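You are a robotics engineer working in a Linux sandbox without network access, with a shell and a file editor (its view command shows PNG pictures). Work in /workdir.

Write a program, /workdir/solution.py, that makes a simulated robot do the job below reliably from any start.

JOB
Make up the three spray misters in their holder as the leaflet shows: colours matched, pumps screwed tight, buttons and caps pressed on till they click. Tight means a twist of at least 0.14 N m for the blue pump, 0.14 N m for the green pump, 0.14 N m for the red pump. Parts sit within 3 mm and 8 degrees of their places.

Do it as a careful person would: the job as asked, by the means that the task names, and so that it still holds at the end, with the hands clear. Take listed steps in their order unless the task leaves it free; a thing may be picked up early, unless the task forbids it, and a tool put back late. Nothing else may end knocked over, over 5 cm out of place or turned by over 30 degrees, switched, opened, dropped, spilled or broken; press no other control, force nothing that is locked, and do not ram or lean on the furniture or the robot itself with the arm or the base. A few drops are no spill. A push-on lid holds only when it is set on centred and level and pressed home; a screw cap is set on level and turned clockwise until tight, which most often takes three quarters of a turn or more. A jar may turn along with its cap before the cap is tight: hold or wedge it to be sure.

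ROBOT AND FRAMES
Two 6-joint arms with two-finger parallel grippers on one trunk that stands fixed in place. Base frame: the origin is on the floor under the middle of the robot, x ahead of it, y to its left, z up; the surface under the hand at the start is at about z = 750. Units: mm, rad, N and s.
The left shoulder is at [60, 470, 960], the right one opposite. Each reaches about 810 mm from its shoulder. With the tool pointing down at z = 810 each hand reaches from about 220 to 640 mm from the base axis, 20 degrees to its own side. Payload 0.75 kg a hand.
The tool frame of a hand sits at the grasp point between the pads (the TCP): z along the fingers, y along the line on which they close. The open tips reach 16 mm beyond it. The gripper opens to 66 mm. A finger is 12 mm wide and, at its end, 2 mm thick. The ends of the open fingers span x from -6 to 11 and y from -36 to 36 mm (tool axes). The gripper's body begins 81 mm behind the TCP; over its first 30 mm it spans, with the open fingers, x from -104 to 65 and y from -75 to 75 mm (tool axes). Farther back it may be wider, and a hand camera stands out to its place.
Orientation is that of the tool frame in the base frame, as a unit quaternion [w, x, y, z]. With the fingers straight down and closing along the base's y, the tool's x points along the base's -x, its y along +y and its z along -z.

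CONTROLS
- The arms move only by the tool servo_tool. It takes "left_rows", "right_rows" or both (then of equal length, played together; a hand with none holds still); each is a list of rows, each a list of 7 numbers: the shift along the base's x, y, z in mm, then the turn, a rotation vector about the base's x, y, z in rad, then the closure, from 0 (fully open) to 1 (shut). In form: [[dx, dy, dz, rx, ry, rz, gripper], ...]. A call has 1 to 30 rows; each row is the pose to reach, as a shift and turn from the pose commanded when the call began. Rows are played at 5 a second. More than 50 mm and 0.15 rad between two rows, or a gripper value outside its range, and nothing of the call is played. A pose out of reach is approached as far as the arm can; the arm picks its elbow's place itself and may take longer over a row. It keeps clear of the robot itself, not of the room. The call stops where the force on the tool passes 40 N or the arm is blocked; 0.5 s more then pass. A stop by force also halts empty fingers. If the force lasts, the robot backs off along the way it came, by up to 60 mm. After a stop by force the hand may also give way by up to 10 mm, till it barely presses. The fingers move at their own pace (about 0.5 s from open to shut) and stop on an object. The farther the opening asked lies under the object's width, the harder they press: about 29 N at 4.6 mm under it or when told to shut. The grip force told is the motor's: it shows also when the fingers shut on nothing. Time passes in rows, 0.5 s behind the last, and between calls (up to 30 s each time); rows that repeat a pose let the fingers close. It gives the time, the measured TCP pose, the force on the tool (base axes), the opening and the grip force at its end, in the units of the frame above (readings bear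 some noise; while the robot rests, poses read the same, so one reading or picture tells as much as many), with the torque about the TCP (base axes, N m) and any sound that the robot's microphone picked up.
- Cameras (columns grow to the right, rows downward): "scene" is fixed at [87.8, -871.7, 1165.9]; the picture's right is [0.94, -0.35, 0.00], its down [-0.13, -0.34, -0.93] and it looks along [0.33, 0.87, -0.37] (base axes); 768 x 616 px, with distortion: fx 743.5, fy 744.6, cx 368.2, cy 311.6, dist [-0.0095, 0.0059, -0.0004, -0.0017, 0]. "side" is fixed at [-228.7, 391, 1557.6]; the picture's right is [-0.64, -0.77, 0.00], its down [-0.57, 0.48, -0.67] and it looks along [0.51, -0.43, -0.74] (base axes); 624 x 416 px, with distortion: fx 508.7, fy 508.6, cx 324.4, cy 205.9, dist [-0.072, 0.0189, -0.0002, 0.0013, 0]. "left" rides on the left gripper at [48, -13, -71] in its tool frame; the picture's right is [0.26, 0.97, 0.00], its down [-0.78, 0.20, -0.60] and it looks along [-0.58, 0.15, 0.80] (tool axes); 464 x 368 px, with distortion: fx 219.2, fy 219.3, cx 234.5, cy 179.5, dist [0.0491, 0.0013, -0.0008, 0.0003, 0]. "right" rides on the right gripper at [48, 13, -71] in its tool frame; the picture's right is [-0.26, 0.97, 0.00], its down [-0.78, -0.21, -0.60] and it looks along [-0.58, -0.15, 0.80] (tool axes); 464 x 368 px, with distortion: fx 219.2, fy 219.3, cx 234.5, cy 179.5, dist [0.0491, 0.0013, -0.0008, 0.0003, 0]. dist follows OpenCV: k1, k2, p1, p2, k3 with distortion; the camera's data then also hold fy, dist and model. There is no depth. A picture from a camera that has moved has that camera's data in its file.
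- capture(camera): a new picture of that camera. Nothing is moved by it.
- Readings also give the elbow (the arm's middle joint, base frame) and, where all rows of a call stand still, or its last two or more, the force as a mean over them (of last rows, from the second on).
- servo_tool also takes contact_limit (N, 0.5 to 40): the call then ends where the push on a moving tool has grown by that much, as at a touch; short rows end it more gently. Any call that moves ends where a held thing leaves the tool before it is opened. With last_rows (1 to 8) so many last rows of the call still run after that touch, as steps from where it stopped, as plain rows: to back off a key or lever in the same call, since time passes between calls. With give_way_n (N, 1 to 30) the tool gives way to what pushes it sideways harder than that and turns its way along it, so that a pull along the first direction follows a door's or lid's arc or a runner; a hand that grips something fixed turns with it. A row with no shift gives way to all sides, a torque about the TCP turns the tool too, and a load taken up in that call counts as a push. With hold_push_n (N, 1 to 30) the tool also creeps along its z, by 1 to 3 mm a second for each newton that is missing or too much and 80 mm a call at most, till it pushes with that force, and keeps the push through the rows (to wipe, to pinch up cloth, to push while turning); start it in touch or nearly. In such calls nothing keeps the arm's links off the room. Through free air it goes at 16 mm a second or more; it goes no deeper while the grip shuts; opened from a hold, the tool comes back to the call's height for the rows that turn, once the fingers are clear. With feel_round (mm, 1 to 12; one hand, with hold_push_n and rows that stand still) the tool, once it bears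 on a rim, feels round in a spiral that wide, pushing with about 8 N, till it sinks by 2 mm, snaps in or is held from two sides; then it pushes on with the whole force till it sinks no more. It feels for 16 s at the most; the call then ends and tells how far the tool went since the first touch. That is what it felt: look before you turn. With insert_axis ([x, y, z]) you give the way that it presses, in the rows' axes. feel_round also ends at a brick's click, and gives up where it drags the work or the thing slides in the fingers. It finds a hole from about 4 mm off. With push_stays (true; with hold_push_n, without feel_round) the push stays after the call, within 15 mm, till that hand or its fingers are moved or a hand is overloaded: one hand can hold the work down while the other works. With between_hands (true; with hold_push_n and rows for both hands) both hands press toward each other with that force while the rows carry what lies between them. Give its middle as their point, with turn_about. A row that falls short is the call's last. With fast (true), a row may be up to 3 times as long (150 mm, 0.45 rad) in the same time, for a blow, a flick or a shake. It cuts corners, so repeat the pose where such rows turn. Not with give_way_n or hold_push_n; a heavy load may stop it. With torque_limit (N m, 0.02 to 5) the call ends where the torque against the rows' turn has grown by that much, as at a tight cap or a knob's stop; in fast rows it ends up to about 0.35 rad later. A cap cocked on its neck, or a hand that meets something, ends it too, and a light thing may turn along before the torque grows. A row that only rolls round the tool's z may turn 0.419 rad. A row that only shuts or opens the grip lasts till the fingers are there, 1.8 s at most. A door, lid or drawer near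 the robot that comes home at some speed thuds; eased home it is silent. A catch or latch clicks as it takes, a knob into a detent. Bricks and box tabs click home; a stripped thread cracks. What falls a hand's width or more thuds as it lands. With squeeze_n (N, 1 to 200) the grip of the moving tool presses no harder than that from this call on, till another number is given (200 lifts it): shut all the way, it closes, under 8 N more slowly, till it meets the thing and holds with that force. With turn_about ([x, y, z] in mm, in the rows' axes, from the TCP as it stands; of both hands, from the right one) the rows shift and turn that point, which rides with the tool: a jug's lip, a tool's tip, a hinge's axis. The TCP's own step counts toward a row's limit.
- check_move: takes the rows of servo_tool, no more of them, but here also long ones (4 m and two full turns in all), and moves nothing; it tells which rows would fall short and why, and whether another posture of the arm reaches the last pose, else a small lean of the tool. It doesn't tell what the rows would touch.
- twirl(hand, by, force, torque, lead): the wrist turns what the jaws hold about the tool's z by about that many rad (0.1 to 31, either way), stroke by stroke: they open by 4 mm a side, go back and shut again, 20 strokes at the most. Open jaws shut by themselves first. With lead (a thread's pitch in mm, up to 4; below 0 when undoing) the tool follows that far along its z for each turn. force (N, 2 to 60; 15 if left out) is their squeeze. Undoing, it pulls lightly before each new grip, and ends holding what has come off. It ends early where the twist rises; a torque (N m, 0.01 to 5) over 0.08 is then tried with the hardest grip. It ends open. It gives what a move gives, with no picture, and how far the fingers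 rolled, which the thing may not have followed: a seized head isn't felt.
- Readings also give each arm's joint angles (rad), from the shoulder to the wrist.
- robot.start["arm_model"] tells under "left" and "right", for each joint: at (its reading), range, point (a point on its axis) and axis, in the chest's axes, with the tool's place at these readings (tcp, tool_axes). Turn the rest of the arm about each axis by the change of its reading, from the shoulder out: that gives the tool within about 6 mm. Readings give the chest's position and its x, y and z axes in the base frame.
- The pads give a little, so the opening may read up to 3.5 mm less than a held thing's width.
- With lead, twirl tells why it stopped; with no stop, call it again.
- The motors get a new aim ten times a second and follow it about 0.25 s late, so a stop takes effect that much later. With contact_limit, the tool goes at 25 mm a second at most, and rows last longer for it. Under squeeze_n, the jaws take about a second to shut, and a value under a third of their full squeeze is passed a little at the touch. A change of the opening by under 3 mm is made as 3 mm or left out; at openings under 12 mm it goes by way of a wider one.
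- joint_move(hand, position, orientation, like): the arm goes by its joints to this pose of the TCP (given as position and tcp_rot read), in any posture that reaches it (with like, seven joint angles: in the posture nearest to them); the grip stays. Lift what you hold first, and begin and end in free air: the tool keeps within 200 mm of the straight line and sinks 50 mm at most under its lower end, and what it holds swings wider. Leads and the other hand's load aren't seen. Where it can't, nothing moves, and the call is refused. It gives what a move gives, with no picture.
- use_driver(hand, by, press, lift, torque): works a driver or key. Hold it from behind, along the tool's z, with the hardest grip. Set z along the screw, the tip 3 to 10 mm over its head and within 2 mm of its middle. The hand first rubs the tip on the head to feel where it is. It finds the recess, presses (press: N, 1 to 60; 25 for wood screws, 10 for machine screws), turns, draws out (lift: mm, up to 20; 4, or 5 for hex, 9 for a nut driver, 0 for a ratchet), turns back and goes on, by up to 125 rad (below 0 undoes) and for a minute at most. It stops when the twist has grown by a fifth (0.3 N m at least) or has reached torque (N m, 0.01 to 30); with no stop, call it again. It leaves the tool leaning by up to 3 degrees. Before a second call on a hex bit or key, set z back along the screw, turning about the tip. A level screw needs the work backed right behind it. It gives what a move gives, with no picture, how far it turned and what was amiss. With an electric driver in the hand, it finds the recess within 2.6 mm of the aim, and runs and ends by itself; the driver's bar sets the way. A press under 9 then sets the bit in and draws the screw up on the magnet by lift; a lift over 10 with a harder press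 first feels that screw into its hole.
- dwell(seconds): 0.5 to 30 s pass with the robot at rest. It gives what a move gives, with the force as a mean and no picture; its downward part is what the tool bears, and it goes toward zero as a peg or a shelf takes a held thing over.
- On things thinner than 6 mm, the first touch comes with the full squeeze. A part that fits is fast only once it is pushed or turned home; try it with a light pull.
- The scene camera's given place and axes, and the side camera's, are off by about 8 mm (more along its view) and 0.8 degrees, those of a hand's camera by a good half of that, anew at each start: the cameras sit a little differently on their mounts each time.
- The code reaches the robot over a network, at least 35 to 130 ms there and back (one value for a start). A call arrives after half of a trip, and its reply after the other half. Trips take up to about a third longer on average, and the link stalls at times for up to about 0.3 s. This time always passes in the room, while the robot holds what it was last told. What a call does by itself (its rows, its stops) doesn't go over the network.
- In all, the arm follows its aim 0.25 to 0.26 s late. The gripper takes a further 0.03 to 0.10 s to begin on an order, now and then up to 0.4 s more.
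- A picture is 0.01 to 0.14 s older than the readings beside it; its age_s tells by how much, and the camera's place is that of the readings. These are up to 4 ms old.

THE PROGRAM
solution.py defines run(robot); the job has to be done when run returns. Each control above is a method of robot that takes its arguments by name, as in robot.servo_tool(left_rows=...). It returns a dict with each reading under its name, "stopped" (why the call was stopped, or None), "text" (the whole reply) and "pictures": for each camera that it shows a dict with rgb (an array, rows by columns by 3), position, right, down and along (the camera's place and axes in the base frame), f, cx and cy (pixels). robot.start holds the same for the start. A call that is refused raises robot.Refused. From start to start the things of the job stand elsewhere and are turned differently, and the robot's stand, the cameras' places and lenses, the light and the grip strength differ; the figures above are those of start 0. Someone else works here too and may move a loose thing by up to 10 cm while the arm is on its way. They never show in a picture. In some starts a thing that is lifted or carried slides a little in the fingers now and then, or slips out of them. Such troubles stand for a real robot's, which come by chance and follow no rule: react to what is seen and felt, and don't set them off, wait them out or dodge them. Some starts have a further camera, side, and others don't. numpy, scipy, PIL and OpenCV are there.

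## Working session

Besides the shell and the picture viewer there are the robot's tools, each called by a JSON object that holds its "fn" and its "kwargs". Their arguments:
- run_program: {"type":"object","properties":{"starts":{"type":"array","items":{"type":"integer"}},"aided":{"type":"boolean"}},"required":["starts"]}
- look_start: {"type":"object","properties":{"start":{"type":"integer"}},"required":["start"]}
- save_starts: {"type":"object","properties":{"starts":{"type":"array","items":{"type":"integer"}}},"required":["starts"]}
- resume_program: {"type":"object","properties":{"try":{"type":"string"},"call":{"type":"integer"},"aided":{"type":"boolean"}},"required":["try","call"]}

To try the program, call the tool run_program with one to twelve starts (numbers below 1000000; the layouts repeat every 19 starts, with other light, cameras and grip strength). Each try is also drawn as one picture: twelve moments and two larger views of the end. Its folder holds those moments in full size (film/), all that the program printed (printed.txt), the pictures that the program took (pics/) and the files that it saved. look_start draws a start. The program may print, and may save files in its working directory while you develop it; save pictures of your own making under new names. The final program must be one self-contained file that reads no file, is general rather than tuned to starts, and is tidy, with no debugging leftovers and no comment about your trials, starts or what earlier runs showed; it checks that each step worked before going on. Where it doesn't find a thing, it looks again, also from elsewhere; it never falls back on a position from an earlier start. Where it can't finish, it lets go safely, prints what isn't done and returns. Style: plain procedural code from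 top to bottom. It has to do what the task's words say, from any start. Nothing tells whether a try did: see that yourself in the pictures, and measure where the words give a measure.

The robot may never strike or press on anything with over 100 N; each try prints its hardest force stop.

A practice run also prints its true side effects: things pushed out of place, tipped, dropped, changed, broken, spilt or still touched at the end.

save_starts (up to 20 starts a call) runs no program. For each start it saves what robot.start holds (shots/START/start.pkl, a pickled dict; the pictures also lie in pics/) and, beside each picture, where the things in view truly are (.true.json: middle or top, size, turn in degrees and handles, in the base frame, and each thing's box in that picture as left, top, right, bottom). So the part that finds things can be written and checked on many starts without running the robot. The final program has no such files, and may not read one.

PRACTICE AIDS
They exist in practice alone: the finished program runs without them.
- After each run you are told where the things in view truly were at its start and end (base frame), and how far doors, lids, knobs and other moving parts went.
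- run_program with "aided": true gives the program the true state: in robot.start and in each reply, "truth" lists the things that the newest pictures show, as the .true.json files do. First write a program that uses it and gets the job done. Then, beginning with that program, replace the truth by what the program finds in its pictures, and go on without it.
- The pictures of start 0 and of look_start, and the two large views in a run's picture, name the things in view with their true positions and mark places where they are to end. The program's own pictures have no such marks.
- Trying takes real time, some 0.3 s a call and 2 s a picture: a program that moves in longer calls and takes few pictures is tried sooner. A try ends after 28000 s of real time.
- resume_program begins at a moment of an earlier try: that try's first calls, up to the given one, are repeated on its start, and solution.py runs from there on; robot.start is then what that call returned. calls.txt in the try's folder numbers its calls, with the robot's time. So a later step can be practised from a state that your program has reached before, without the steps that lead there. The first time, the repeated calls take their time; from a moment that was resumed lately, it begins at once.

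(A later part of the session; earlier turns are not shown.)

```bash
cd /workdir && cat src/g_ops.py src/h_holder.py
```

```text
# ---------------------------------------------------------------- choosing the hand's poses

GRIP_HEIGHT = dict(bottle=110., ring=8.6, tube=112., pump=10.5, button=11.5, cap=20.)
GRIP_WIDTH = dict(bottle=24., ring=35., tube=23., pump=29.4, button=13.6, cap=23.)
# The height of a part's foot in its bottle's frame, or a bottle's in the holder's.
SEAT = dict(bottle=12., ring=94., tube=7.5, pump=105.5, button=136., cap=124.5)
# Heights over the seat: where the part begins to go in, down to which it is led, and above which a stop is a miss.
ENTRY = dict(bottle=22., ring=26., tube=113., pump=17., button=7., cap=27.)
REST = dict(bottle=0., ring=1., tube=7.5, pump=4., button=1., cap=1.5)
STUCK = dict(bottle=9., ring=12., tube=24., pump=11., button=4., cap=5.5)
TORQUE, THREAD_PITCH = .25, 3.
ANY_TURN, HALF_TURNS = np.radians(np.arange(0, 360, 15)), np.array([0, np.pi])


def gripper_points(gap):
    def box(x, y, z):
        return np.mgrid[x[0]:x[1]:complex(0, 2 + abs(x[1] - x[0]) // 12), y[0]:y[1]:complex(0, 2 + abs(y[1] - y[0]) // 12), z:z:1j].reshape(3, -1).T

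    points = [box((-24, 24), (-75, 75), -81), box((35, 66), (-32, 32), -72), box((35, 66), (-32, 32), -92),
              box((-104, -50), (-24, 24), -88), box((-28, 28), (-30, 30), -135)]
    for side in -1, 1:
        for k in np.linspace(0, 1, 7):
            points.append(box((-2 - 22 * k, 8 + 16 * k), (side * gap / 2, side * (gap / 2 + 3 + 32 * k)), 16 - 68 * k))
    return np.vstack(points)


def clearance(world, points, but):
    """How near these points come to any known thing but those named."""
    least = 50.
    for thing in world.things:
        at = place_of(thing)
        if all(thing is not b for b in but) and root_of(thing).kind != 'hand' and np.linalg.norm(at[:2, 3] - points[0, :2]) < 350:
            p = apply(inv(at), points)
            for size, z0, z1 in solids(thing.kind):
                aside = np.hypot(p[:, 0], p[:, 1]) - size if np.isscalar(size) else (np.abs(p[:, :2]) - size).max(1)
                least = min(least, np.maximum(aside, p[:, 2] - z1).min())
    return least


def swivel_of(hand, T):
    return wrapped(heading(T[:3, 1]) - np.pi / 2 - heading(T[:3, 3] - hand.shoulder))


def usable(world, hand, poses, lift, gap, but, margin=.18):
    """The indices of the poses that the hand reaches, also that far above, without meeting anything; the easiest first."""
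    points = gripper_points(gap)
    room = [clearance(world, apply(T, points), but) for T in poses]
    for k in np.argsort([abs(swivel_of(hand, T)) + max(0, 14 - r) / 6 for T, r in zip(poses, room)]):
        if room[k] > 20 * margin and all(joints_for(hand, raised(poses[k], height), margin) is not None for height in (lift, 0)):
            yield k


def grip_point(thing):
    return apply(place_of(thing), GRIP_HEIGHT[thing.kind] * UP)


def grip_pose(part, azimuth, tilt):
    """A pump is taken on the axis that the wrist rolls about."""
    return hand_pose(grip_point(part), azimuth, tilt) @ pose([2.5 * (part.kind == 'pump'), 0, 0])


def seat_of(world, kind, colour):
    """What a part sits on, and its pose there."""
    if kind == 'bottle':
        return world.holder, pose([POCKET_X[colour], POCKET_Y, SEAT[kind]])
    return world.fitted['bottle', colour], pose(SEAT[kind] * UP)


def seat_place(world, kind, colour):
    parent, local = seat_of(world, kind, colour)
    return place_of(parent) @ local


def stack_on(world, parent):
    return [] if parent is None or parent is world.holder else [parent] + [t for t in world.things if t.parent is parent]


def hover_of(kind):
    return ENTRY[kind] + (14. if kind == 'tube' else 24.)


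def lift_of(part):
    return 105. if part.kind == 'tube' else 45.


def turn_at_seat(world, hand, kind, colour, grasp, margin=.18):
    """The turn on its seat with which a part, lying so in the hand, is best put there; None where there is none."""
    turns = HALF_TURNS if kind == 'bottle' else ANY_TURN
    poses = [seat_place(world, kind, colour) @ pose(R=rot(turn * UP)) @ inv(grasp) for turn in turns]
    but = stack_on(world, seat_of(world, kind, colour)[0])
    return next((turns[k] for k in usable(world, hand, poses, hover_of(kind) - 8, GRIP_WIDTH[kind] + 16, but, margin)), None)


def plan_grip(world, part, colour, tilts):
    """The hand, azimuth and least tilt with which a part can be taken and put on the seat of this colour, or None."""
    for tilt in np.radians(tilts):
        for hand in sorted(world.hands, key=lambda h: np.linalg.norm(grip_point(part) - h.shoulder)):
            reach = max(np.linalg.norm((p - hand.shoulder)[:2]) for p in (grip_point(part), seat_place(world, part.kind, colour)[:3, 3]))
            if reach > 610 + 220 * np.sin(tilt):
                continue
            azimuths = ANY_TURN + heading(grip_point(part) - hand.shoulder)
            poses = [grip_pose(part, azimuth, tilt) for azimuth in azimuths]
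            for k in usable(world, hand, poses, lift_of(part), GRIP_WIDTH[part.kind] + 20, [part] + stack_on(world, part.parent)):
                if turn_at_seat(world, hand, part.kind, colour, inv(poses[k]) @ place_of(part)) is not None:
                    return hand, azimuths[k], tilt
                if part.kind != 'bottle':
                    break
    return None


# ---------------------------------------------------------------- picking and placing

def lower(world, hand, goal, point, until=0., looks=(), watch=(), longest=6., push=8.):
    """Steps down till this point of the hand is that high over its place in the pose goal(), looking at the given heights.

    It ends early at a click or where something bears the hand up with that push, and gives the height reached.
    The watched things have to stay in their places.
    """
    def height():
        return (apply(place_of(hand), point) - apply(goal(), point))[2]

    looks, behind, clicks = list(looks), 0., world.clicks
    for count in range(60):
        if looks and height() < looks[0]:
            looks = [mark for mark in looks if mark < height() - 1]
            look(world, hand)
            if gone(watch):
                raise Setback('it has been moved')
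        here, left = place_of(hand), height() - until
        if left < .6 or world.clicks > clicks:
            break
        drop, turn = min(left, np.clip(.3 * left, 1.8, longest)), between(here, goal())[3:]
        turn = turn * (left > 10 and count % 2 and np.linalg.norm(turn) > .013)
        miss = apply(goal(), point) - apply(here, point)
        step(world, hand, miss, -drop, turn, here[:3, :3] @ point)
        went = left + until - height()
        behind = max(0, behind + .85 * drop - max(went, 0))
        trace(world, hand, miss, drop, went, behind)
        if behind > 12 + push or hand.force[2] > push and went < .5 * drop:
            break
    return height()


def lift(world, hand, height):
    """Goes straight up, in steps that keep the held part on its line."""
    start, point = place_of(hand), (hand.held.T[:3, 3] + PAD) / 2
    move(world, hand, raised(start, 4), 3.)
    for count in range(30):
        here = place_of(hand)
        miss, turn = apply(raised(start, height), point) - apply(here, point), between(here, start)[3:]
        if miss[2] < 3:
            break
        step(world, hand, miss, min(miss[2], 5 + 3 * count, 14), turn * (count % 2 and np.linalg.norm(turn) > .013), here[:3, :3] @ point)


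def take_in_hand(world, hand, part):
    """The closed fingers have centred the part and lined it up; the rest of its pose in the hand is as last seen."""
    part.home = part.parent, part.T
    T = inv(place_of(hand)) @ place_of(part)
    axis, grip = T[:3, 2], apply(T, GRIP_HEIGHT[part.kind] * UP)
    R = rot(np.cross(axis, unit(axis * [1, 0, 1]))) @ T[:3, :3]
    reset(world, part, pose(grip * [1, 0, 1] - R[:, 2] * GRIP_HEIGHT[part.kind], R), [1., .5, 1., .01, .02, .05], hand)
    hand.held = part


def pick(world, hand, part, azimuth, tilt):
    def goal():
        return grip_pose(part, azimuth, tilt)

    if part.parent is None:
        loosen(world, part, SLID_ON_TOP * [1, 1, 0, 0, 0, .5])
    part.hits, world.hint = 0, place_of(part)[:3, 3]
    view_from(world, hand, raised(goal(), 45))
    if not seen(part):
        move(world, hand, raised(goal(), 30))
        look(world, hand)
    if not part.hits:
        lose_track(world, part, 'it is not where it was')
    hand.closure = max(0., 1 - (GRIP_WIDTH[part.kind] + 20) / OPEN)
    if lower(world, hand, goal, PAD, looks=[26, 6], watch=[part], longest=8.) > 4:
        raise Setback('something is in the way of the hand')
    set_fingers(world, hand, 0, 9. if part.kind == 'tube' else 200.)
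    D('gap', hand.gap)
    if abs(hand.gap - GRIP_WIDTH[part.kind] + 1.5) > 4.5:
        set_fingers(world, hand, GRIP_WIDTH[part.kind] + 20)
        lose_track(world, part, 'the fingers have missed it')
    guided = part.kind == 'tube' or part.parent is not None
    take_in_hand(world, hand, part)
    if guided:
        lift(world, hand, lift_of(part))
    else:
        look(world, hand)
        move(world, hand, raised(place_of(hand), 25), 8.)
    look(world, hand)


def let_go(world, hand, parent, T, spread):
    part, hand.held = hand.held, None
    reset(world, part, T, spread, parent)
    set_fingers(world, hand, GRIP_WIDTH[part.kind] + 16)
    move(world, hand, raised(place_of(hand), 35), 12.)
    look(world, hand)


def put(world, hand, colour):
    """Leads the held part onto the seat of this colour, presses it home if it is a button or a cap, and lets go."""
    part, kind = hand.held, hand.held.kind
    parent, local = seat_of(world, kind, colour)
    turn = next((t for margin in (.15, .06) if (t := turn_at_seat(world, hand, kind, colour, part.T, margin)) is not None), None)
    if turn is None:
        put_back(world, hand)
        raise Setback('its seat is out of reach with this grip')
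    local = local @ pose(R=rot(turn * UP))

    def goal():
        return place_of(parent) @ pose([*aside, 0]) @ local @ inv(part.T)

    aside, entry, clicks = (0., 0.), ENTRY[kind], world.clicks
    if parent is not world.holder:
        loosen(world, parent, [.3, .3, 0, .003, .003, .01])
    view = view_from(world, hand, raised(goal(), hover_of(kind)))
    stand = [world.holder] + stack_on(world, parent)
    if not any(map(seen, stand)) and any(thing.support is not None for thing in stand):
        find_holder(world, view)
        raise Setback('the holder has been moved')
    for aside in (0., 0.), (0., 0.), (.8, 0.), (-.4, .7), (-.4, -.7):
        height = lower(world, hand, goal, part.T[:3, 3], entry + 1, [entry + 14, entry + 5], stand)
        if height < entry + 3:
            height = lower(world, hand, goal, part.T[:3, 3], REST[kind], [entry + 2] + [14.] * (kind == 'cap'), longest=8. if kind == 'tube' else 3.)
        D('LOWERED', nm(part), round(height, 1), hand.force)
        if kind in ('button', 'cap') and height < STUCK[kind] and world.clicks == clicks:
            height = lower(world, hand, goal, part.T[:3, 3], -8., longest=2., push=28.)
            D('PRESSED', round(height, 1), hand.force)
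        if world.clicks > clicks if kind in ('button', 'cap') else height < STUCK[kind]:
            part.clicked = world.clicks > clicks
            ease(world, hand)
            let_go(world, hand, parent, raised(local, 5. * (kind == 'pump')), [.5, .5, 2.5, .02, .02, .03])
            return
        lift(world, hand, entry + 18 - height)
        look(world, hand)
    raise Setback('it does not go onto its seat')


def ease(world, hand):
    """Takes the push off, so that the hand does not plunge when it opens."""
    for _ in range(8):
        if hand.force[2] > 5:
            step(world, hand, np.zeros(3), min(hand.force[2] / 2.5, 6), np.zeros(3), PAD)


def put_back(world, hand):
    part = hand.held
    parent, T = part.home

    def goal():
        return place_of(parent) @ T @ inv(part.T)

    view_from(world, hand, raised(goal(), lift_of(part)))
    lower(world, hand, goal, part.T[:3, 3], .5)
    let_go(world, hand, parent, T, [2., 2., 1., .01, .01, .05])


def screw_tight(world, pump):
    """Turns the pump, a stretch at a time and centred anew for each, till it has twice borne the torque."""
    def effort(hand):
        return max(np.linalg.norm((grip_point(pump) - hand.shoulder)[:2]), 520 + 10 * hand.parked)

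    for hand in sorted(world.hands, key=effort):
        azimuths = ANY_TURN + heading(grip_point(pump) - hand.shoulder)
        k = next(usable(world, hand, [grip_pose(pump, a, 0.) for a in azimuths], 15., 45., stack_on(world, pump.parent), .1), None)
        if k is not None:
            break
    else:
        raise Setback('no hand reaches it upright')

    def goal():
        return grip_pose(pump, azimuths[k], 0.)

    stand, tight = [world.holder] + stack_on(world, pump.parent), 0
    view = view_from(world, hand, raised(goal(), 35))
    if gone(stand):
        find_holder(world, view)
        raise Setback('the holder has been moved')
    for _ in range(9):
        hand.closure = 1 - 46 / OPEN
        if lower(world, hand, goal, PAD, looks=[14, 6], watch=stand) > 4:
            raise Setback('something is in the way of the hand')
        sag, before = hand.sag.copy(), between(chain(hand, hand.q)[0], hand.sent)
        reply = after_call(world, world.robot.twirl(hand=hand.name, by=5., force=15., torque=TORQUE, lead=THREAD_PITCH))
        hand.sent, hand.closure, off = nudged(chain(hand, hand.q)[0], before), 1 - 46 / OPEN, (place_of(hand) - goal())[:3, 3]
        move(world, hand, raised(goal(), 24))
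        hand.sag, was = sag, place_of(hand)
        resync(world, hand)
        loosen(world, pump, [0, 0, 2., 0, 0, 0])
        look(world, hand)
        why = reply['stopped'] or ''
        borne = re.search(r'about ([\d.]+) N m', why)
        firm = 'torque asked for' in why or borne is not None and float(borne.group(1)) > TORQUE * .8
        tight = tight + 1 if firm and pump.T[2, 3] < SEAT['pump'] + 1.5 else 0
        D('TWIRL', hand.name, extra(reply)[:120], pump.T[:3, 3], off, 'resync', between(was, place_of(hand)) * [1, 1, 1, 57, 57, 57], 'miss', between(raised(goal(), 24), place_of(hand)) * [1, 1, 1, 57, 57, 57], tight)
        if tight == 2:
            return
    raise Setback('it does not get tight')


# ---------------------------------------------------------------- dragging the holder

# A place of the holder is its x, y and turn. These are the changes of place among which a way is sought.
DRAGS = np.stack(np.meshgrid(np.arange(-240, 241, 10.), np.arange(-180, 181, 10.), np.arange(-16, 17) / 10, indexing='ij'), -1)
DRAG_SCALE = np.array([1., 1., 160.])


def holder_place(world):
    T = place_of(world.holder)
    return np.array([*T[:2, 3], heading(T[:3, 0])])


def holder_pose(place):
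    return pose([*place[:2], TABLE], rot(place[2] * UP))


def free_table(world):
    """How far each point of the grid is from anything that lies on the table, and where the table's front edge is."""
    shades = np.sort(np.nan_to_num(world.shades, nan=-1.), 0)
    count = (shades >= 0).sum(0)
    shade = np.take_along_axis(shades, (len(shades) - 1 - count // 3)[None], 0)[0]
    edge = np.percentile(GRID[(cv2.blur(shade, (3, 1))[:, 40:-40] > 128).argmax(0), 0, 0], 30)
    beside = (np.abs(apply(inv(holder_pose(world.first_place)), GRID)[..., :2]) - np.divide(HOLDER_SIZE[:2], 2)).max(-1)
    free = (shade > 128) | (beside < 10) | (beside < 18) & (count < 3) | (GRID[..., 0] < edge + 10)
    free = cv2.morphologyEx(free.astype(np.uint8), cv2.MORPH_CLOSE, np.ones((5, 5), np.uint8)) > 0
    free &= (GRID[..., 0] < GRID[beside < 12, 0].max()) & (GRID[..., 0] > 150)
    outside, inside = (5 * cv2.distanceTransform(cells.astype(np.uint8), cv2.DIST_L2, 5) for cells in (free, ~free))
    return outside - inside, edge


def spread_out(places, points):
    """Points of the holder's frame on the table, for each of many places."""
    c, s = np.cos(places[:, 2:]), np.sin(places[:, 2:])
    return np.stack([places[:, :1] + c * points[:, 0] - s * points[:, 1], places[:, 1:2] + s * points[:, 0] + c * points[:, 1]], -1)


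def pockets_at(places):
    return spread_out(places, np.array([(x, POCKET_Y) for x in POCKET_X.values()]))


def strays(world, places):
    """How far each place is from where the holder stood at first, as a share of what is allowed."""
    change = places - world.first_place
    return np.maximum(np.hypot(*change.T[:2]) / 50, np.abs(wrapped(change[:, 2])) / np.radians(30))


def cost_for_work(world, places):
    """How awkward the work is with the holder at each place; under 100 it is easy enough."""
    spans = {hand.name: np.linalg.norm(pockets_at(places) - hand.shoulder[:2], axis=-1) for hand in world.hands}
    bottler, topper = (spans[nearest_hand(world, world.trays[kind]).name] for kind in ('bottle', 'pump'))
    limits = [(np.minimum(*spans.values()).max(1), 540, 566, 2.5), (topper.max(1), 590, 675, .6), (bottler.min(1), 600, 640, 2.)]
    return sum(weight * np.maximum(span - easy, 0) + 100 * (span > most) for span, easy, most, weight in limits)


def cost_for_leaving(world, places):
    return 150 * np.maximum(strays(world, places) - .45, 0) + 100 * (strays(world, places) > .85)


def plan_way(world, cost):
    """The places by which the holder best goes to one of lower cost, keeping clear of what lies on the table."""
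    places = DRAGS.reshape(-1, 3) + holder_place(world)
    room, edge = free_table(world)
    rim = np.vstack(rectangle(np.zeros(3), HOLDER_SIZE[:2], 1, GREY, 12.))[:, :2]
    gaps = np.vstack([sample(room, (spread_out(some, rim) - GRID[0, 0, :2])[..., ::-1] / 5) for some in np.array_split(places, 8)])
    risk = (np.maximum(15 - gaps, 0) ** 2).sum(1) / 100 + np.maximum(edge + 40 - places[:, 0], 0) / 3
    index, start = np.arange(len(places)).reshape(DRAGS.shape[:3]), len(places) // 2
    inner, links = index[1:-1, 1:-1, 1:-1].ravel(), []
    for other in index[:3, :3, :3].ravel() - index[1, 1, 1]:
        a = inner[risk[inner + other] < risk[start] + 4]
        length = np.linalg.norm((places[start + other] - places[start]) * DRAG_SCALE)
        links.append([length * (1 + 2 * risk[a + other]), a, a + other])
    weight, a, b = np.hstack(links)
    spent, before = csgraph.dijkstra(coo_matrix((weight, (a.astype(int), b.astype(int))), (len(places),) * 2), indices=start, return_predecessors=True)
    overhang = np.maximum(edge + 45 - pockets_at(places)[..., 0].min(1), 0)
    total = cost(world, places) + .05 * spent + 3 * np.minimum(risk, 30) + 3 * overhang + 40 * (strays(world, places) > .75)
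    way = [total.argmin()]
    while way[-1] != start:
        way.append(before[way[-1]])
    return places[way[::-1]] if total[way[0]] < total[start] - 30 else places[:0]


def holder_grips(world):
    """The tool's poses in the holder's frame and their widths: on a bottle, or on the wall behind an empty pocket."""
    for colour in GREEN, BLUE, RED:
        filled = any(abs(t.T[0, 3] - POCKET_X[colour]) < 30 for t in known(world, 'bottle') if t.parent is world.holder)
        y, z, width = (POCKET_Y, 88., 38.) if filled else (37.8, 26., 24.4)
        for azimuth in HALF_TURNS:
            yield hand_pose([POCKET_X[colour], y, z], azimuth), width


def plan_hold(world, way):
    """The hand and grip that take the holder farthest along this way, and how many of its places that is."""
    but, best = [t for t in world.things if root_of(t) is world.holder], (1.5, None)
    for grip, width in holder_grips(world):
        for hand in world.hands:
            count = 0
            for place in way:
                T = holder_pose(place) @ grip
                if abs(swivel_of(hand, T)) > 2.3 or not list(usable(world, hand, [T], 40., width + 24, but)):
                    break
                count += 1
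            score = count - abs(swivel_of(hand, holder_pose(way[0]) @ grip)) / 9 - abs(grip[0, 3]) / 300
            best = max(best, (score, (hand, grip, width, count)), key=lambda option: option[0])
    return best[1]


def drag(world, hand, grip, width, way):
    """Drags the holder a short stretch at a time, and lets go where it does not follow."""
    holder = world.holder
    load = [t for t in world.things if root_of(t) is holder]

    def goal():
        return place_of(holder) @ grip

    view = view_from(world, hand, raised(goal(), 60 if width < 30 else 105))
    if not any(map(seen, load)):
        return find_holder(world, view)
    hand.closure = 1 - (width + 24) / OPEN
    if lower(world, hand, goal, PAD, looks=[90, 60, 35, 18], watch=load, longest=8.) > 5:
        raise Setback('something is in the way of the hand')
    set_fingers(world, hand, 0)
    for place in way[:0:-3][::-1]:
        D('DRAGGING', hand.gap, holder_place(world) * [1, 1, 57.3], 'to', place * [1, 1, 57.3], hand.force, true_of('holder', np.zeros(3)))
        if abs(hand.gap - width) > 6 or np.linalg.norm((holder_place(world) - place) * [1, 1, 0]) > 75:
            break
        held = inv(place_of(holder)) @ place_of(hand)
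        level = pose([*held[:2, 3], grip[2, 3] + 1], rot(wrapped(heading(held[:3, 1]) - heading(grip[:3, 1])) * UP) @ grip[:3, :3])
        move(world, hand, holder_pose(place) @ level, 8.)
        now = place_of(hand) @ inv(held)
        reset(world, holder, holder_pose([*now[:2, 3], heading(now[:3, 0])]), [6., 6., 0, 0, 0, .07], None)
        view = look(world, hand)
        if not (seen(holder) or spot_holder(world, view)):
            break
    set_fingers(world, hand, min(OPEN, hand.gap + 20))
    move(world, hand, raised(place_of(hand), 60 if width < 30 else 100), 12.)
    loosen(world, holder, SLID_ON_TOP)
    find_holder(world, look(world, hand))
    D('HOLDER', holder_place(world) * [1, 1, 57.3], true_of('holder', np.zeros(3)))


def shift_holder(world, cost):
    """Drags the holder, where need be, till its place costs little."""
    for _ in range(6):
        way = plan_way(world, cost) if cost(world, holder_place(world)[None])[0] >= 100 else []
        hold = plan_hold(world, way) if len(way) else None
        if hold is None:
            return
        hand, grip, width, count = hold
        D('DRAG', hand.name, way[0] * [1, 1, 57.3], way[-1] * [1, 1, 57.3], count, len(way), cost(world, way[[0, -1]]), grip[:3, 3])
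        world.dragged = True
        drag(world, hand, grip, width, way[:count])
```

```bash
cd /workdir && cat src/i_job.py dev/common.py dev/m4.py dev/ed.py
```

```text
# ---------------------------------------------------------------- the job

STEPS = ('bottle', 'ring', 'tube', 'pump', 'button', 'cap')


def off_seat(world, part, colour):
    """How far a part lies to the side of this seat and above it."""
    shift = apply(inv(seat_place(world, part.kind, colour)), place_of(part)[:3, 3])
    return np.hypot(*shift[:2]), shift[2]


def carry(world, part, colour, tilts):
    plan = plan_grip(world, part, colour, tilts)
    if plan is not None:
        D('plan', nm(part), colour, plan[0].name, np.degrees(plan[1:]))
        pick(world, plan[0], part, *plan[1:])
        put(world, plan[0], colour)
    return plan is not None


def bring(world, part, colour):
    """Takes a part to its seat. A far seat is reached by way of a free nearer one, from which the other hand takes over."""
    if carry(world, part, colour, (0, 10, 20)):
        return
    if part.kind in ('bottle', 'ring') and part.parent is None:
        for other in COLOURS:
            if other != colour and (part.kind, other) not in world.fitted and carry(world, part, other, (0, 10, 20)):
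                break
    if not carry(world, part, colour, (0, 10, 20, 30, 40)):
        raise Setback('it is out of reach')


def check_seated(world, part, colour):
    """Looks at a part till it has been seen on its seat."""
    poses = search_poses(world, [grip_point(part)])
    for _ in range(3):
        if not seen(part):
            view_from(world, *next(poses))
    if not seen(part):
        lose_track(world, part, 'it is not to be seen on its seat')
    aside, above = off_seat(world, part, colour)
    D('SEATED', nm(part), round(aside, 1), round(above, 1), true_of(part.kind, place_of(part)[:3, 3]))
    if not is_seated(world, part, colour):
        raise Setback('it sits askew')


def is_seated(world, part, colour):
    aside, above = off_seat(world, part, colour)
    return aside < 3 and above < (8. if part.kind == 'pump' else 4.) and (part.clicked or part.kind not in ('button', 'cap'))


def look_on_seats(world, kind, colour):
    """A part that was lost over a free seat may have dropped onto it."""
    for other in COLOURS:
        parent, local = seat_of(world, kind, other)
        spot = seat_place(world, kind, other)[:3, 3]
        if (kind, other) not in world.fitted and np.linalg.norm((spot - world.hint)[:2]) < 30:
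            view = view_from(world, *next(search_poses(world, [spot])))
            for height in 0., 5., ENTRY[kind] if kind != 'tube' else 16.:
                part = new_thing(world, kind, colour if kind in COLOURED else None, raised(local, height), [.7, .7, 2.5, .03, .03, .03], parent)
                observe(world, view, part)
                if seen(part):
                    return
                forget(world, part)


def fit(world, kind, colour):
    hand = next((hand for hand in world.hands if hand.held is not None), None)
    if hand is not None:
        part = hand.held
        put(world, hand, colour)
    else:
        if world.hint is not None:
            look_on_seats(world, kind, colour)
        shift_holder(world, cost_for_work)
        done = [id(t) for t in world.fitted.values()]
        begun = [t for t in known(world, kind, colour if kind in COLOURED else None) if t.parent is not None and id(t) not in done]
        part = begun[0] if begun else loose_part(world, kind, colour)
        if not is_seated(world, part, colour):
            bring(world, part, colour)
    check_seated(world, part, colour)
    if kind == 'pump':
        screw_tight(world, part)
    parent, local = seat_of(world, kind, colour)
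    if kind == 'bottle':
        stand_upright(world, part, SEAT[kind])
    else:
        reset(world, part, local, [.3, .3, .5, .005, .005, 0], parent)
    world.fitted[kind, colour], world.hint = part, None


def back_off(world):
    for hand in world.hands:
        if not hand.parked:
            if hand.held is None:
                set_fingers(world, hand, min(OPEN, hand.gap + 12))
            move(world, hand, raised(place_of(hand), max(0, min(50, 1000 - place_of(hand)[2, 3]))), 10.)


def persist(world, name, action, *arguments):
    """Tries a step till it works, backing off after each setback."""
    for world.attempt in range(7):
        try:
            if world.attempt:
                back_off(world)
            return action(world, *arguments)
        except (Setback, world.robot.Refused) as setback:
            print(f'{name}: {setback}')
            D('SETBACK', name, setback)
    raise Setback(f'gave up at the {name}')


def take_stock(world):
    left, right = world.hands
    survey(world, right, 'pump', ['tube', 'button', 'cap'])
    survey(world, left, 'ring', ['bottle'])
    if not known(world, 'holder'):
        raise Setback('the holder is not to be seen')
    add_rack(world)
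    world.holder = known(world, 'holder')[0]
    world.first_place = holder_place(world)


def new_world(robot):
    world = Record(robot=robot, reply=robot.start, cov=np.zeros((0, 0)), things=[], spare=[], shades=[], trays={}, fitted={},
                   holder=None, hint=None, dragged=False, clicks=0, attempt=0, chance=np.random.default_rng(0))
    world.hands = [new_hand(world, name) for name in ('left', 'right')]
    return world


def work(world):
    if world.holder is None:
        persist(world, 'survey', take_stock)
        checkpoint(world, 'survey')
    persist(world, 'holder', shift_holder, cost_for_work)
    for kind in STEPS:
        source = nearest_hand(world, world.trays[kind])
        for colour in sorted(COLOURS, key=lambda c: -np.linalg.norm(seat_place(world, 'bottle', c)[:3, 3] - source.shoulder)):
            if (kind, colour) not in world.fitted:
                checkpoint(world, f'{kind}{colour}')
                persist(world, f'{COLOURS[colour]} {kind}', fit, kind, colour)
    if world.dragged:
        checkpoint(world, 'return')
        persist(world, 'holder', shift_holder, cost_for_leaving)


def run(robot):
    world = new_world(robot)
    try:
        work(world)
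    except Setback as setback:
        print(setback)
    for hand in world.hands:
        try:
            if hand.held is not None:
                put_back(world, hand)
            hand.closure = 0.
            park(world, hand)
        except (Setback, robot.Refused) as setback:
            print(f'{hand.name} hand: {setback}')
    missing = [f'{COLOURS[colour]} {kind}' for kind in STEPS for colour in COLOURS if (kind, colour) not in world.fitted]
    print('Not done: ' + ', '.join(missing) if missing else 'The three misters are made up.')
# ---- dev harness
import pickle, sys, time, os, traceback
np.set_printoptions(precision=1, suppress=True, linewidth=220)
DEV = Record(n=0, pics=0, log=None, truth=None, draw=True, steps=False, drag=False, tcp=None, tcp0=None)
def D(*a):
    print(f'[{DEV.n}]', *a, file=DEV.log, flush=True)
class Proxy:
    def __init__(s, r): s.r = r; s.start = r.start; s.Refused = r.Refused
    def __getattr__(s, k):
        def f(**kw):
            DEV.n += 1
            o = getattr(s.r, k)(**kw)
            if o.get('stopped'): D('STOPPED', k, o['stopped'], '|', ' '.join(l for l in o['text'].split('\n') if ': [' not in l and 'finger_gap' not in l and 'gripper_force' not in l))
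            elif 'sound' in o['text'] or 'heard' in o['text']: D('SOUND', [l for l in o['text'].split('\n') if 'sound' in l or 'heard' in l])
            if k == 'capture' and 'truth' in o:
                new = o['truth']['things'] if isinstance(o['truth'], dict) else o['truth']
                tcp = [np.array(o[h + '_position']) for h in ('left', 'right') if h + '_position' in o] or DEV.tcp
                for a, b in zip(DEV.truth or [], new):
                    A, B = np.array(a['centre']), np.array(b['centre'])
                    free = min(np.linalg.norm(B - p) for p in tcp) > 75 or min(np.linalg.norm(A - p) for p in DEV.tcp0) > 75
                    if a['name'] == b['name'] and (np.linalg.norm(A - B) > 12 and free and not DEV.drag or abs(a['tilt'] - b['tilt']) > 12): D('TRUTH', a['name'], A, a['tilt'], '->', B, b['tilt'])
                DEV.truth, DEV.tcp0 = new, tcp
            if 'left_position' in o: DEV.tcp = [np.array(o[h + '_position']) for h in ('left', 'right')]
            return o
        return f
def nm(t): return t.kind[:3] + ('' if t.colour is None else 'RGB'[t.colour])
_look = look
def look(world, hand):
    v = _look(world, hand)
    near = sorted(world.things, key=lambda t: np.linalg.norm(grip_point(t) - place_of(hand)[:3, 3]) if t.kind in DRUMS else 90)
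    D('look', hand.name[0], place_of(hand)[:3, 3], ' '.join(f'{nm(t)}:{t.support:.2f}' for t in near[:7] if t.support is not None),
      '' if hand.held is None else f'gap {hand.gap} held p={apply(hand.held.T, GRIP_HEIGHT[hand.held.kind] * UP)} ax={np.degrees(hand.held.T[:2, 2])}')
    if DEV.draw: cv2.imwrite(f'o{DEV.n:04d}.jpg', overlay(world, v), [1, 80])
    return v
def checkpoint(world, name):
    r = world.robot; world.robot = None
    pickle.dump((world, DEV.n), open(f'ck_{name}.pkl', 'wb')); world.robot = r
    D('CHECKPOINT', name)
def restore(robot, path):
    world, DEV.n = pickle.load(open(path, 'rb')); world.robot = Proxy(robot)
    return world
def fresh(robot): return _new_world(Proxy(robot))
def true_of(kind, near):
    c = [t for t in DEV.truth or [] if t['name'].endswith(kind)]
    if not c: return None
    t = min(c, key=lambda t: np.linalg.norm(np.array(t['centre'][:2]) - near[:2]))
    return t['centre'], t['yaw'], t['tilt'], t['foot_top_z']
_run = run; _new_world = new_world
def run(robot):
    global new_world
    DEV.log = open('log.txt', 'w'); t = time.time()
    new_world = lambda r: restore(robot, RESUME) if RESUME else _new_world(Proxy(robot))
    try: (main if 'main' in globals() else _run)(robot)
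    except Exception: D(traceback.format_exc()); print(traceback.format_exc()[-600:])
    print('calls', DEV.n, 'real', round(time.time() - t))
RESUME = None
def overlay(w,v,s=2,things=None):
    im=cv2.resize((255*(v.rgb[:,:,::-1]/255)**.7).astype('uint8'),None,fx=s,fy=s,interpolation=cv2.INTER_CUBIC)
    for c in cv2.findContours((v.blind>0).astype('uint8'),cv2.RETR_LIST,cv2.CHAIN_APPROX_SIMPLE)[0]: cv2.polylines(im,[c*s],True,(200,100,0),1)
    for t in things or w.things:
        if t.kind=='rack':continue
        T=place_of(t);E,sh=visible_edges(w,v,t.kind,t.colour,T,t)
        if len(E)==0:continue
        u,n,g=in_picture(v.hand.lens,inv(camera_of(v.hand))@T,E);off,cl=find_edges(v.image,u,n,E[:,9],2)
        for a,o,ww in zip(u,off,cl): cv2.circle(im,tuple(np.round((a+.5)*s-.5).astype(int).tolist()),1,(0,255,255) if ww>.25 and abs(o)<.9 else (255,0,255),-1)
        if t.support is not None: cv2.putText(im,f'{t.support:.2f}',tuple((u.max(0)*s).astype(int).tolist()),0,.4,(0,255,0),1)
    return im
def trace(world, hand, miss, drop, went, behind):
    if DEV.steps or behind > 9: D('   step', miss, f'drop {drop:.1f} went {went:.1f} behind {behind:.1f} F', hand.force)
def extra(o): return ' '.join(l for l in o['text'].split('\n') if ': [' not in l and 'finger_gap' not in l and 'gripper_force' not in l)
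_fit_mount = fit_mount; _survey = survey
_take = take_picture
def survey(world, hand, *kinds):
    global take_picture
    rec = []
    def take_picture(w, h):
        v = _take(w, h); rec.append(({k: x for k, x in w.reply.items()}, v.rgb)); return v
    try: _survey(world, hand, *kinds)
    finally: take_picture = _take
    pickle.dump((world.robot.start, rec), open(f'survey_{hand.name}.pkl', 'wb'))
    D('FOUND', ' '.join(f'{nm(t)}{place_of(t)[:2, 3].round().astype(int).tolist()}{t.hits}/{t.misses}'.replace(' ', '') for t in world.things))

_drag = drag
def drag(*a):
    DEV.drag = True
    try: return _drag(*a)
    finally: DEV.drag = False
RESUME='/workdir/runs/017_start19/ck_pump1.pkl'
def tq(world, hand): return np.array(world.reply[hand.name + '_ft_torque']) * 100
def roll(world, hand, angle, rate, **options):
    send(world, hand, [hand.sent @ pose([0, 0, 0], rot(a * UP)) for a in np.linspace(0, angle, int(abs(angle) / rate) + 2)[1:]], **options)
def screw_tight(world, pump):
    hand = world.hands[1]
    azimuth = heading(grip_point(pump) - hand.shoulder) + 1.9
    def goal(): return grip_pose(pump, azimuth, 0.)
    view_from(world, hand, raised(goal(), 35))
    tight = 0
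    for k in range(7):
        hand.closure = 1 - 46 / OPEN
        lower(world, hand, goal, PAD, looks=[14, 6])
        D('AT', between(goal(), place_of(hand)) * [1, 1, 1, 57, 57, 57], hand.q * 10, tq(world, hand))
        set_fingers(world, hand, 0)
        q0 = hand.q.copy(); lag = between(chain(hand, hand.q)[0], hand.sent)
        try:
            for half in range(4):
                roll(world, hand, .95, .1, torque_limit=.22)
                D('ROLLED', (hand.q - q0) * 10, hand.gap, hand.force, tq(world, hand))
        except Setback as s:
            D('STOP', (hand.q - q0) * 10, hand.gap, hand.force, tq(world, hand)); tight += 1
            look(world, hand); D(true_of('pump', grip_point(pump)), true_of('holder', np.zeros(3)))
            send(world, hand, [nudged(hand.sent, lag * [1, 1, 1, 1, 1, 0])] * 3)
            D('HELD', (hand.q - q0) * 10, hand.gap, hand.force, tq(world, hand))
            if tight == 2:
              for i in range(8):
                send(world, hand, [hand.sent @ pose(R=rot(.03 * UP))] * 3)
                D('MORE', (hand.q - q0) * 100, hand.gap, hand.force, tq(world, hand))
                if abs(tq(world, hand)[2]) > 33: break
              look(world, hand); D(true_of('pump', grip_point(pump)), true_of('holder', np.zeros(3)))
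        set_fingers(world, hand, 46)
        D('OPEN', (hand.q - q0) * 10, place_of(hand)[:3, 3] - goal()[:3, 3], tq(world, hand))
        move(world, hand, raised(place_of(hand), 20), 10.)
        loosen(world, pump, [0, 0, 2., 0, 0, 0]); look(world, hand)
        if tight == 2: break
        follow(world, hand, paced(hand, [joints_for(hand, raised(goal(), 20))], 30.)); look(world, hand)
        D('PUMP', pump.T[:3, 3], true_of('pump', grip_point(pump)), true_of('holder', np.zeros(3)))
def main(robot):
    world = new_world(robot)
    fit(world, 'pump', 1)
    hand = world.hands[1]
    travel(world, hand, hand_pose([380, -60, 1010], .8))
    out = unit((place_of(hand)[:3, 3] - hand.shoulder) * [1, 1, 0])
    def raw(ds):
        r = after_call(world, world.robot.servo_tool(right_rows=[[*(out * d), 0, 0, 0, 0] for d in ds]))
        D('RAW', ds, r['stopped'], extra(r), (np.array(r['right_position']) - p0) @ out, hand.q[2] * 10)
    p0 = np.array(world.reply['right_position'])
    raw([0, 0]); raw([10, 20, 30, 20, 10, 0]); raw([0, 0]); raw([20, 40, 60, 40, 20, 0]); raw([0, 0]); raw([-20, -40]); raw([20, 40]); raw([20, 40, 60]); raw([-20, -40, -60]); raw([30, 60, 90, 120, 90, 60, 30, 0]); raw([-30, -60])
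def sub(f,a,b,c=1):
    f='/workdir/'+f; s=open(f).read(); assert a in s,(f,a); open(f,'w').write(s.replace(a,b,c))
def block(f,a,b,new):
    f='/workdir/'+f; s=open(f).read(); i=s.index(a); j=s.index(b,i+1) if b else len(s); open(f,'w').write(s[:i]+new+s[j:])
```

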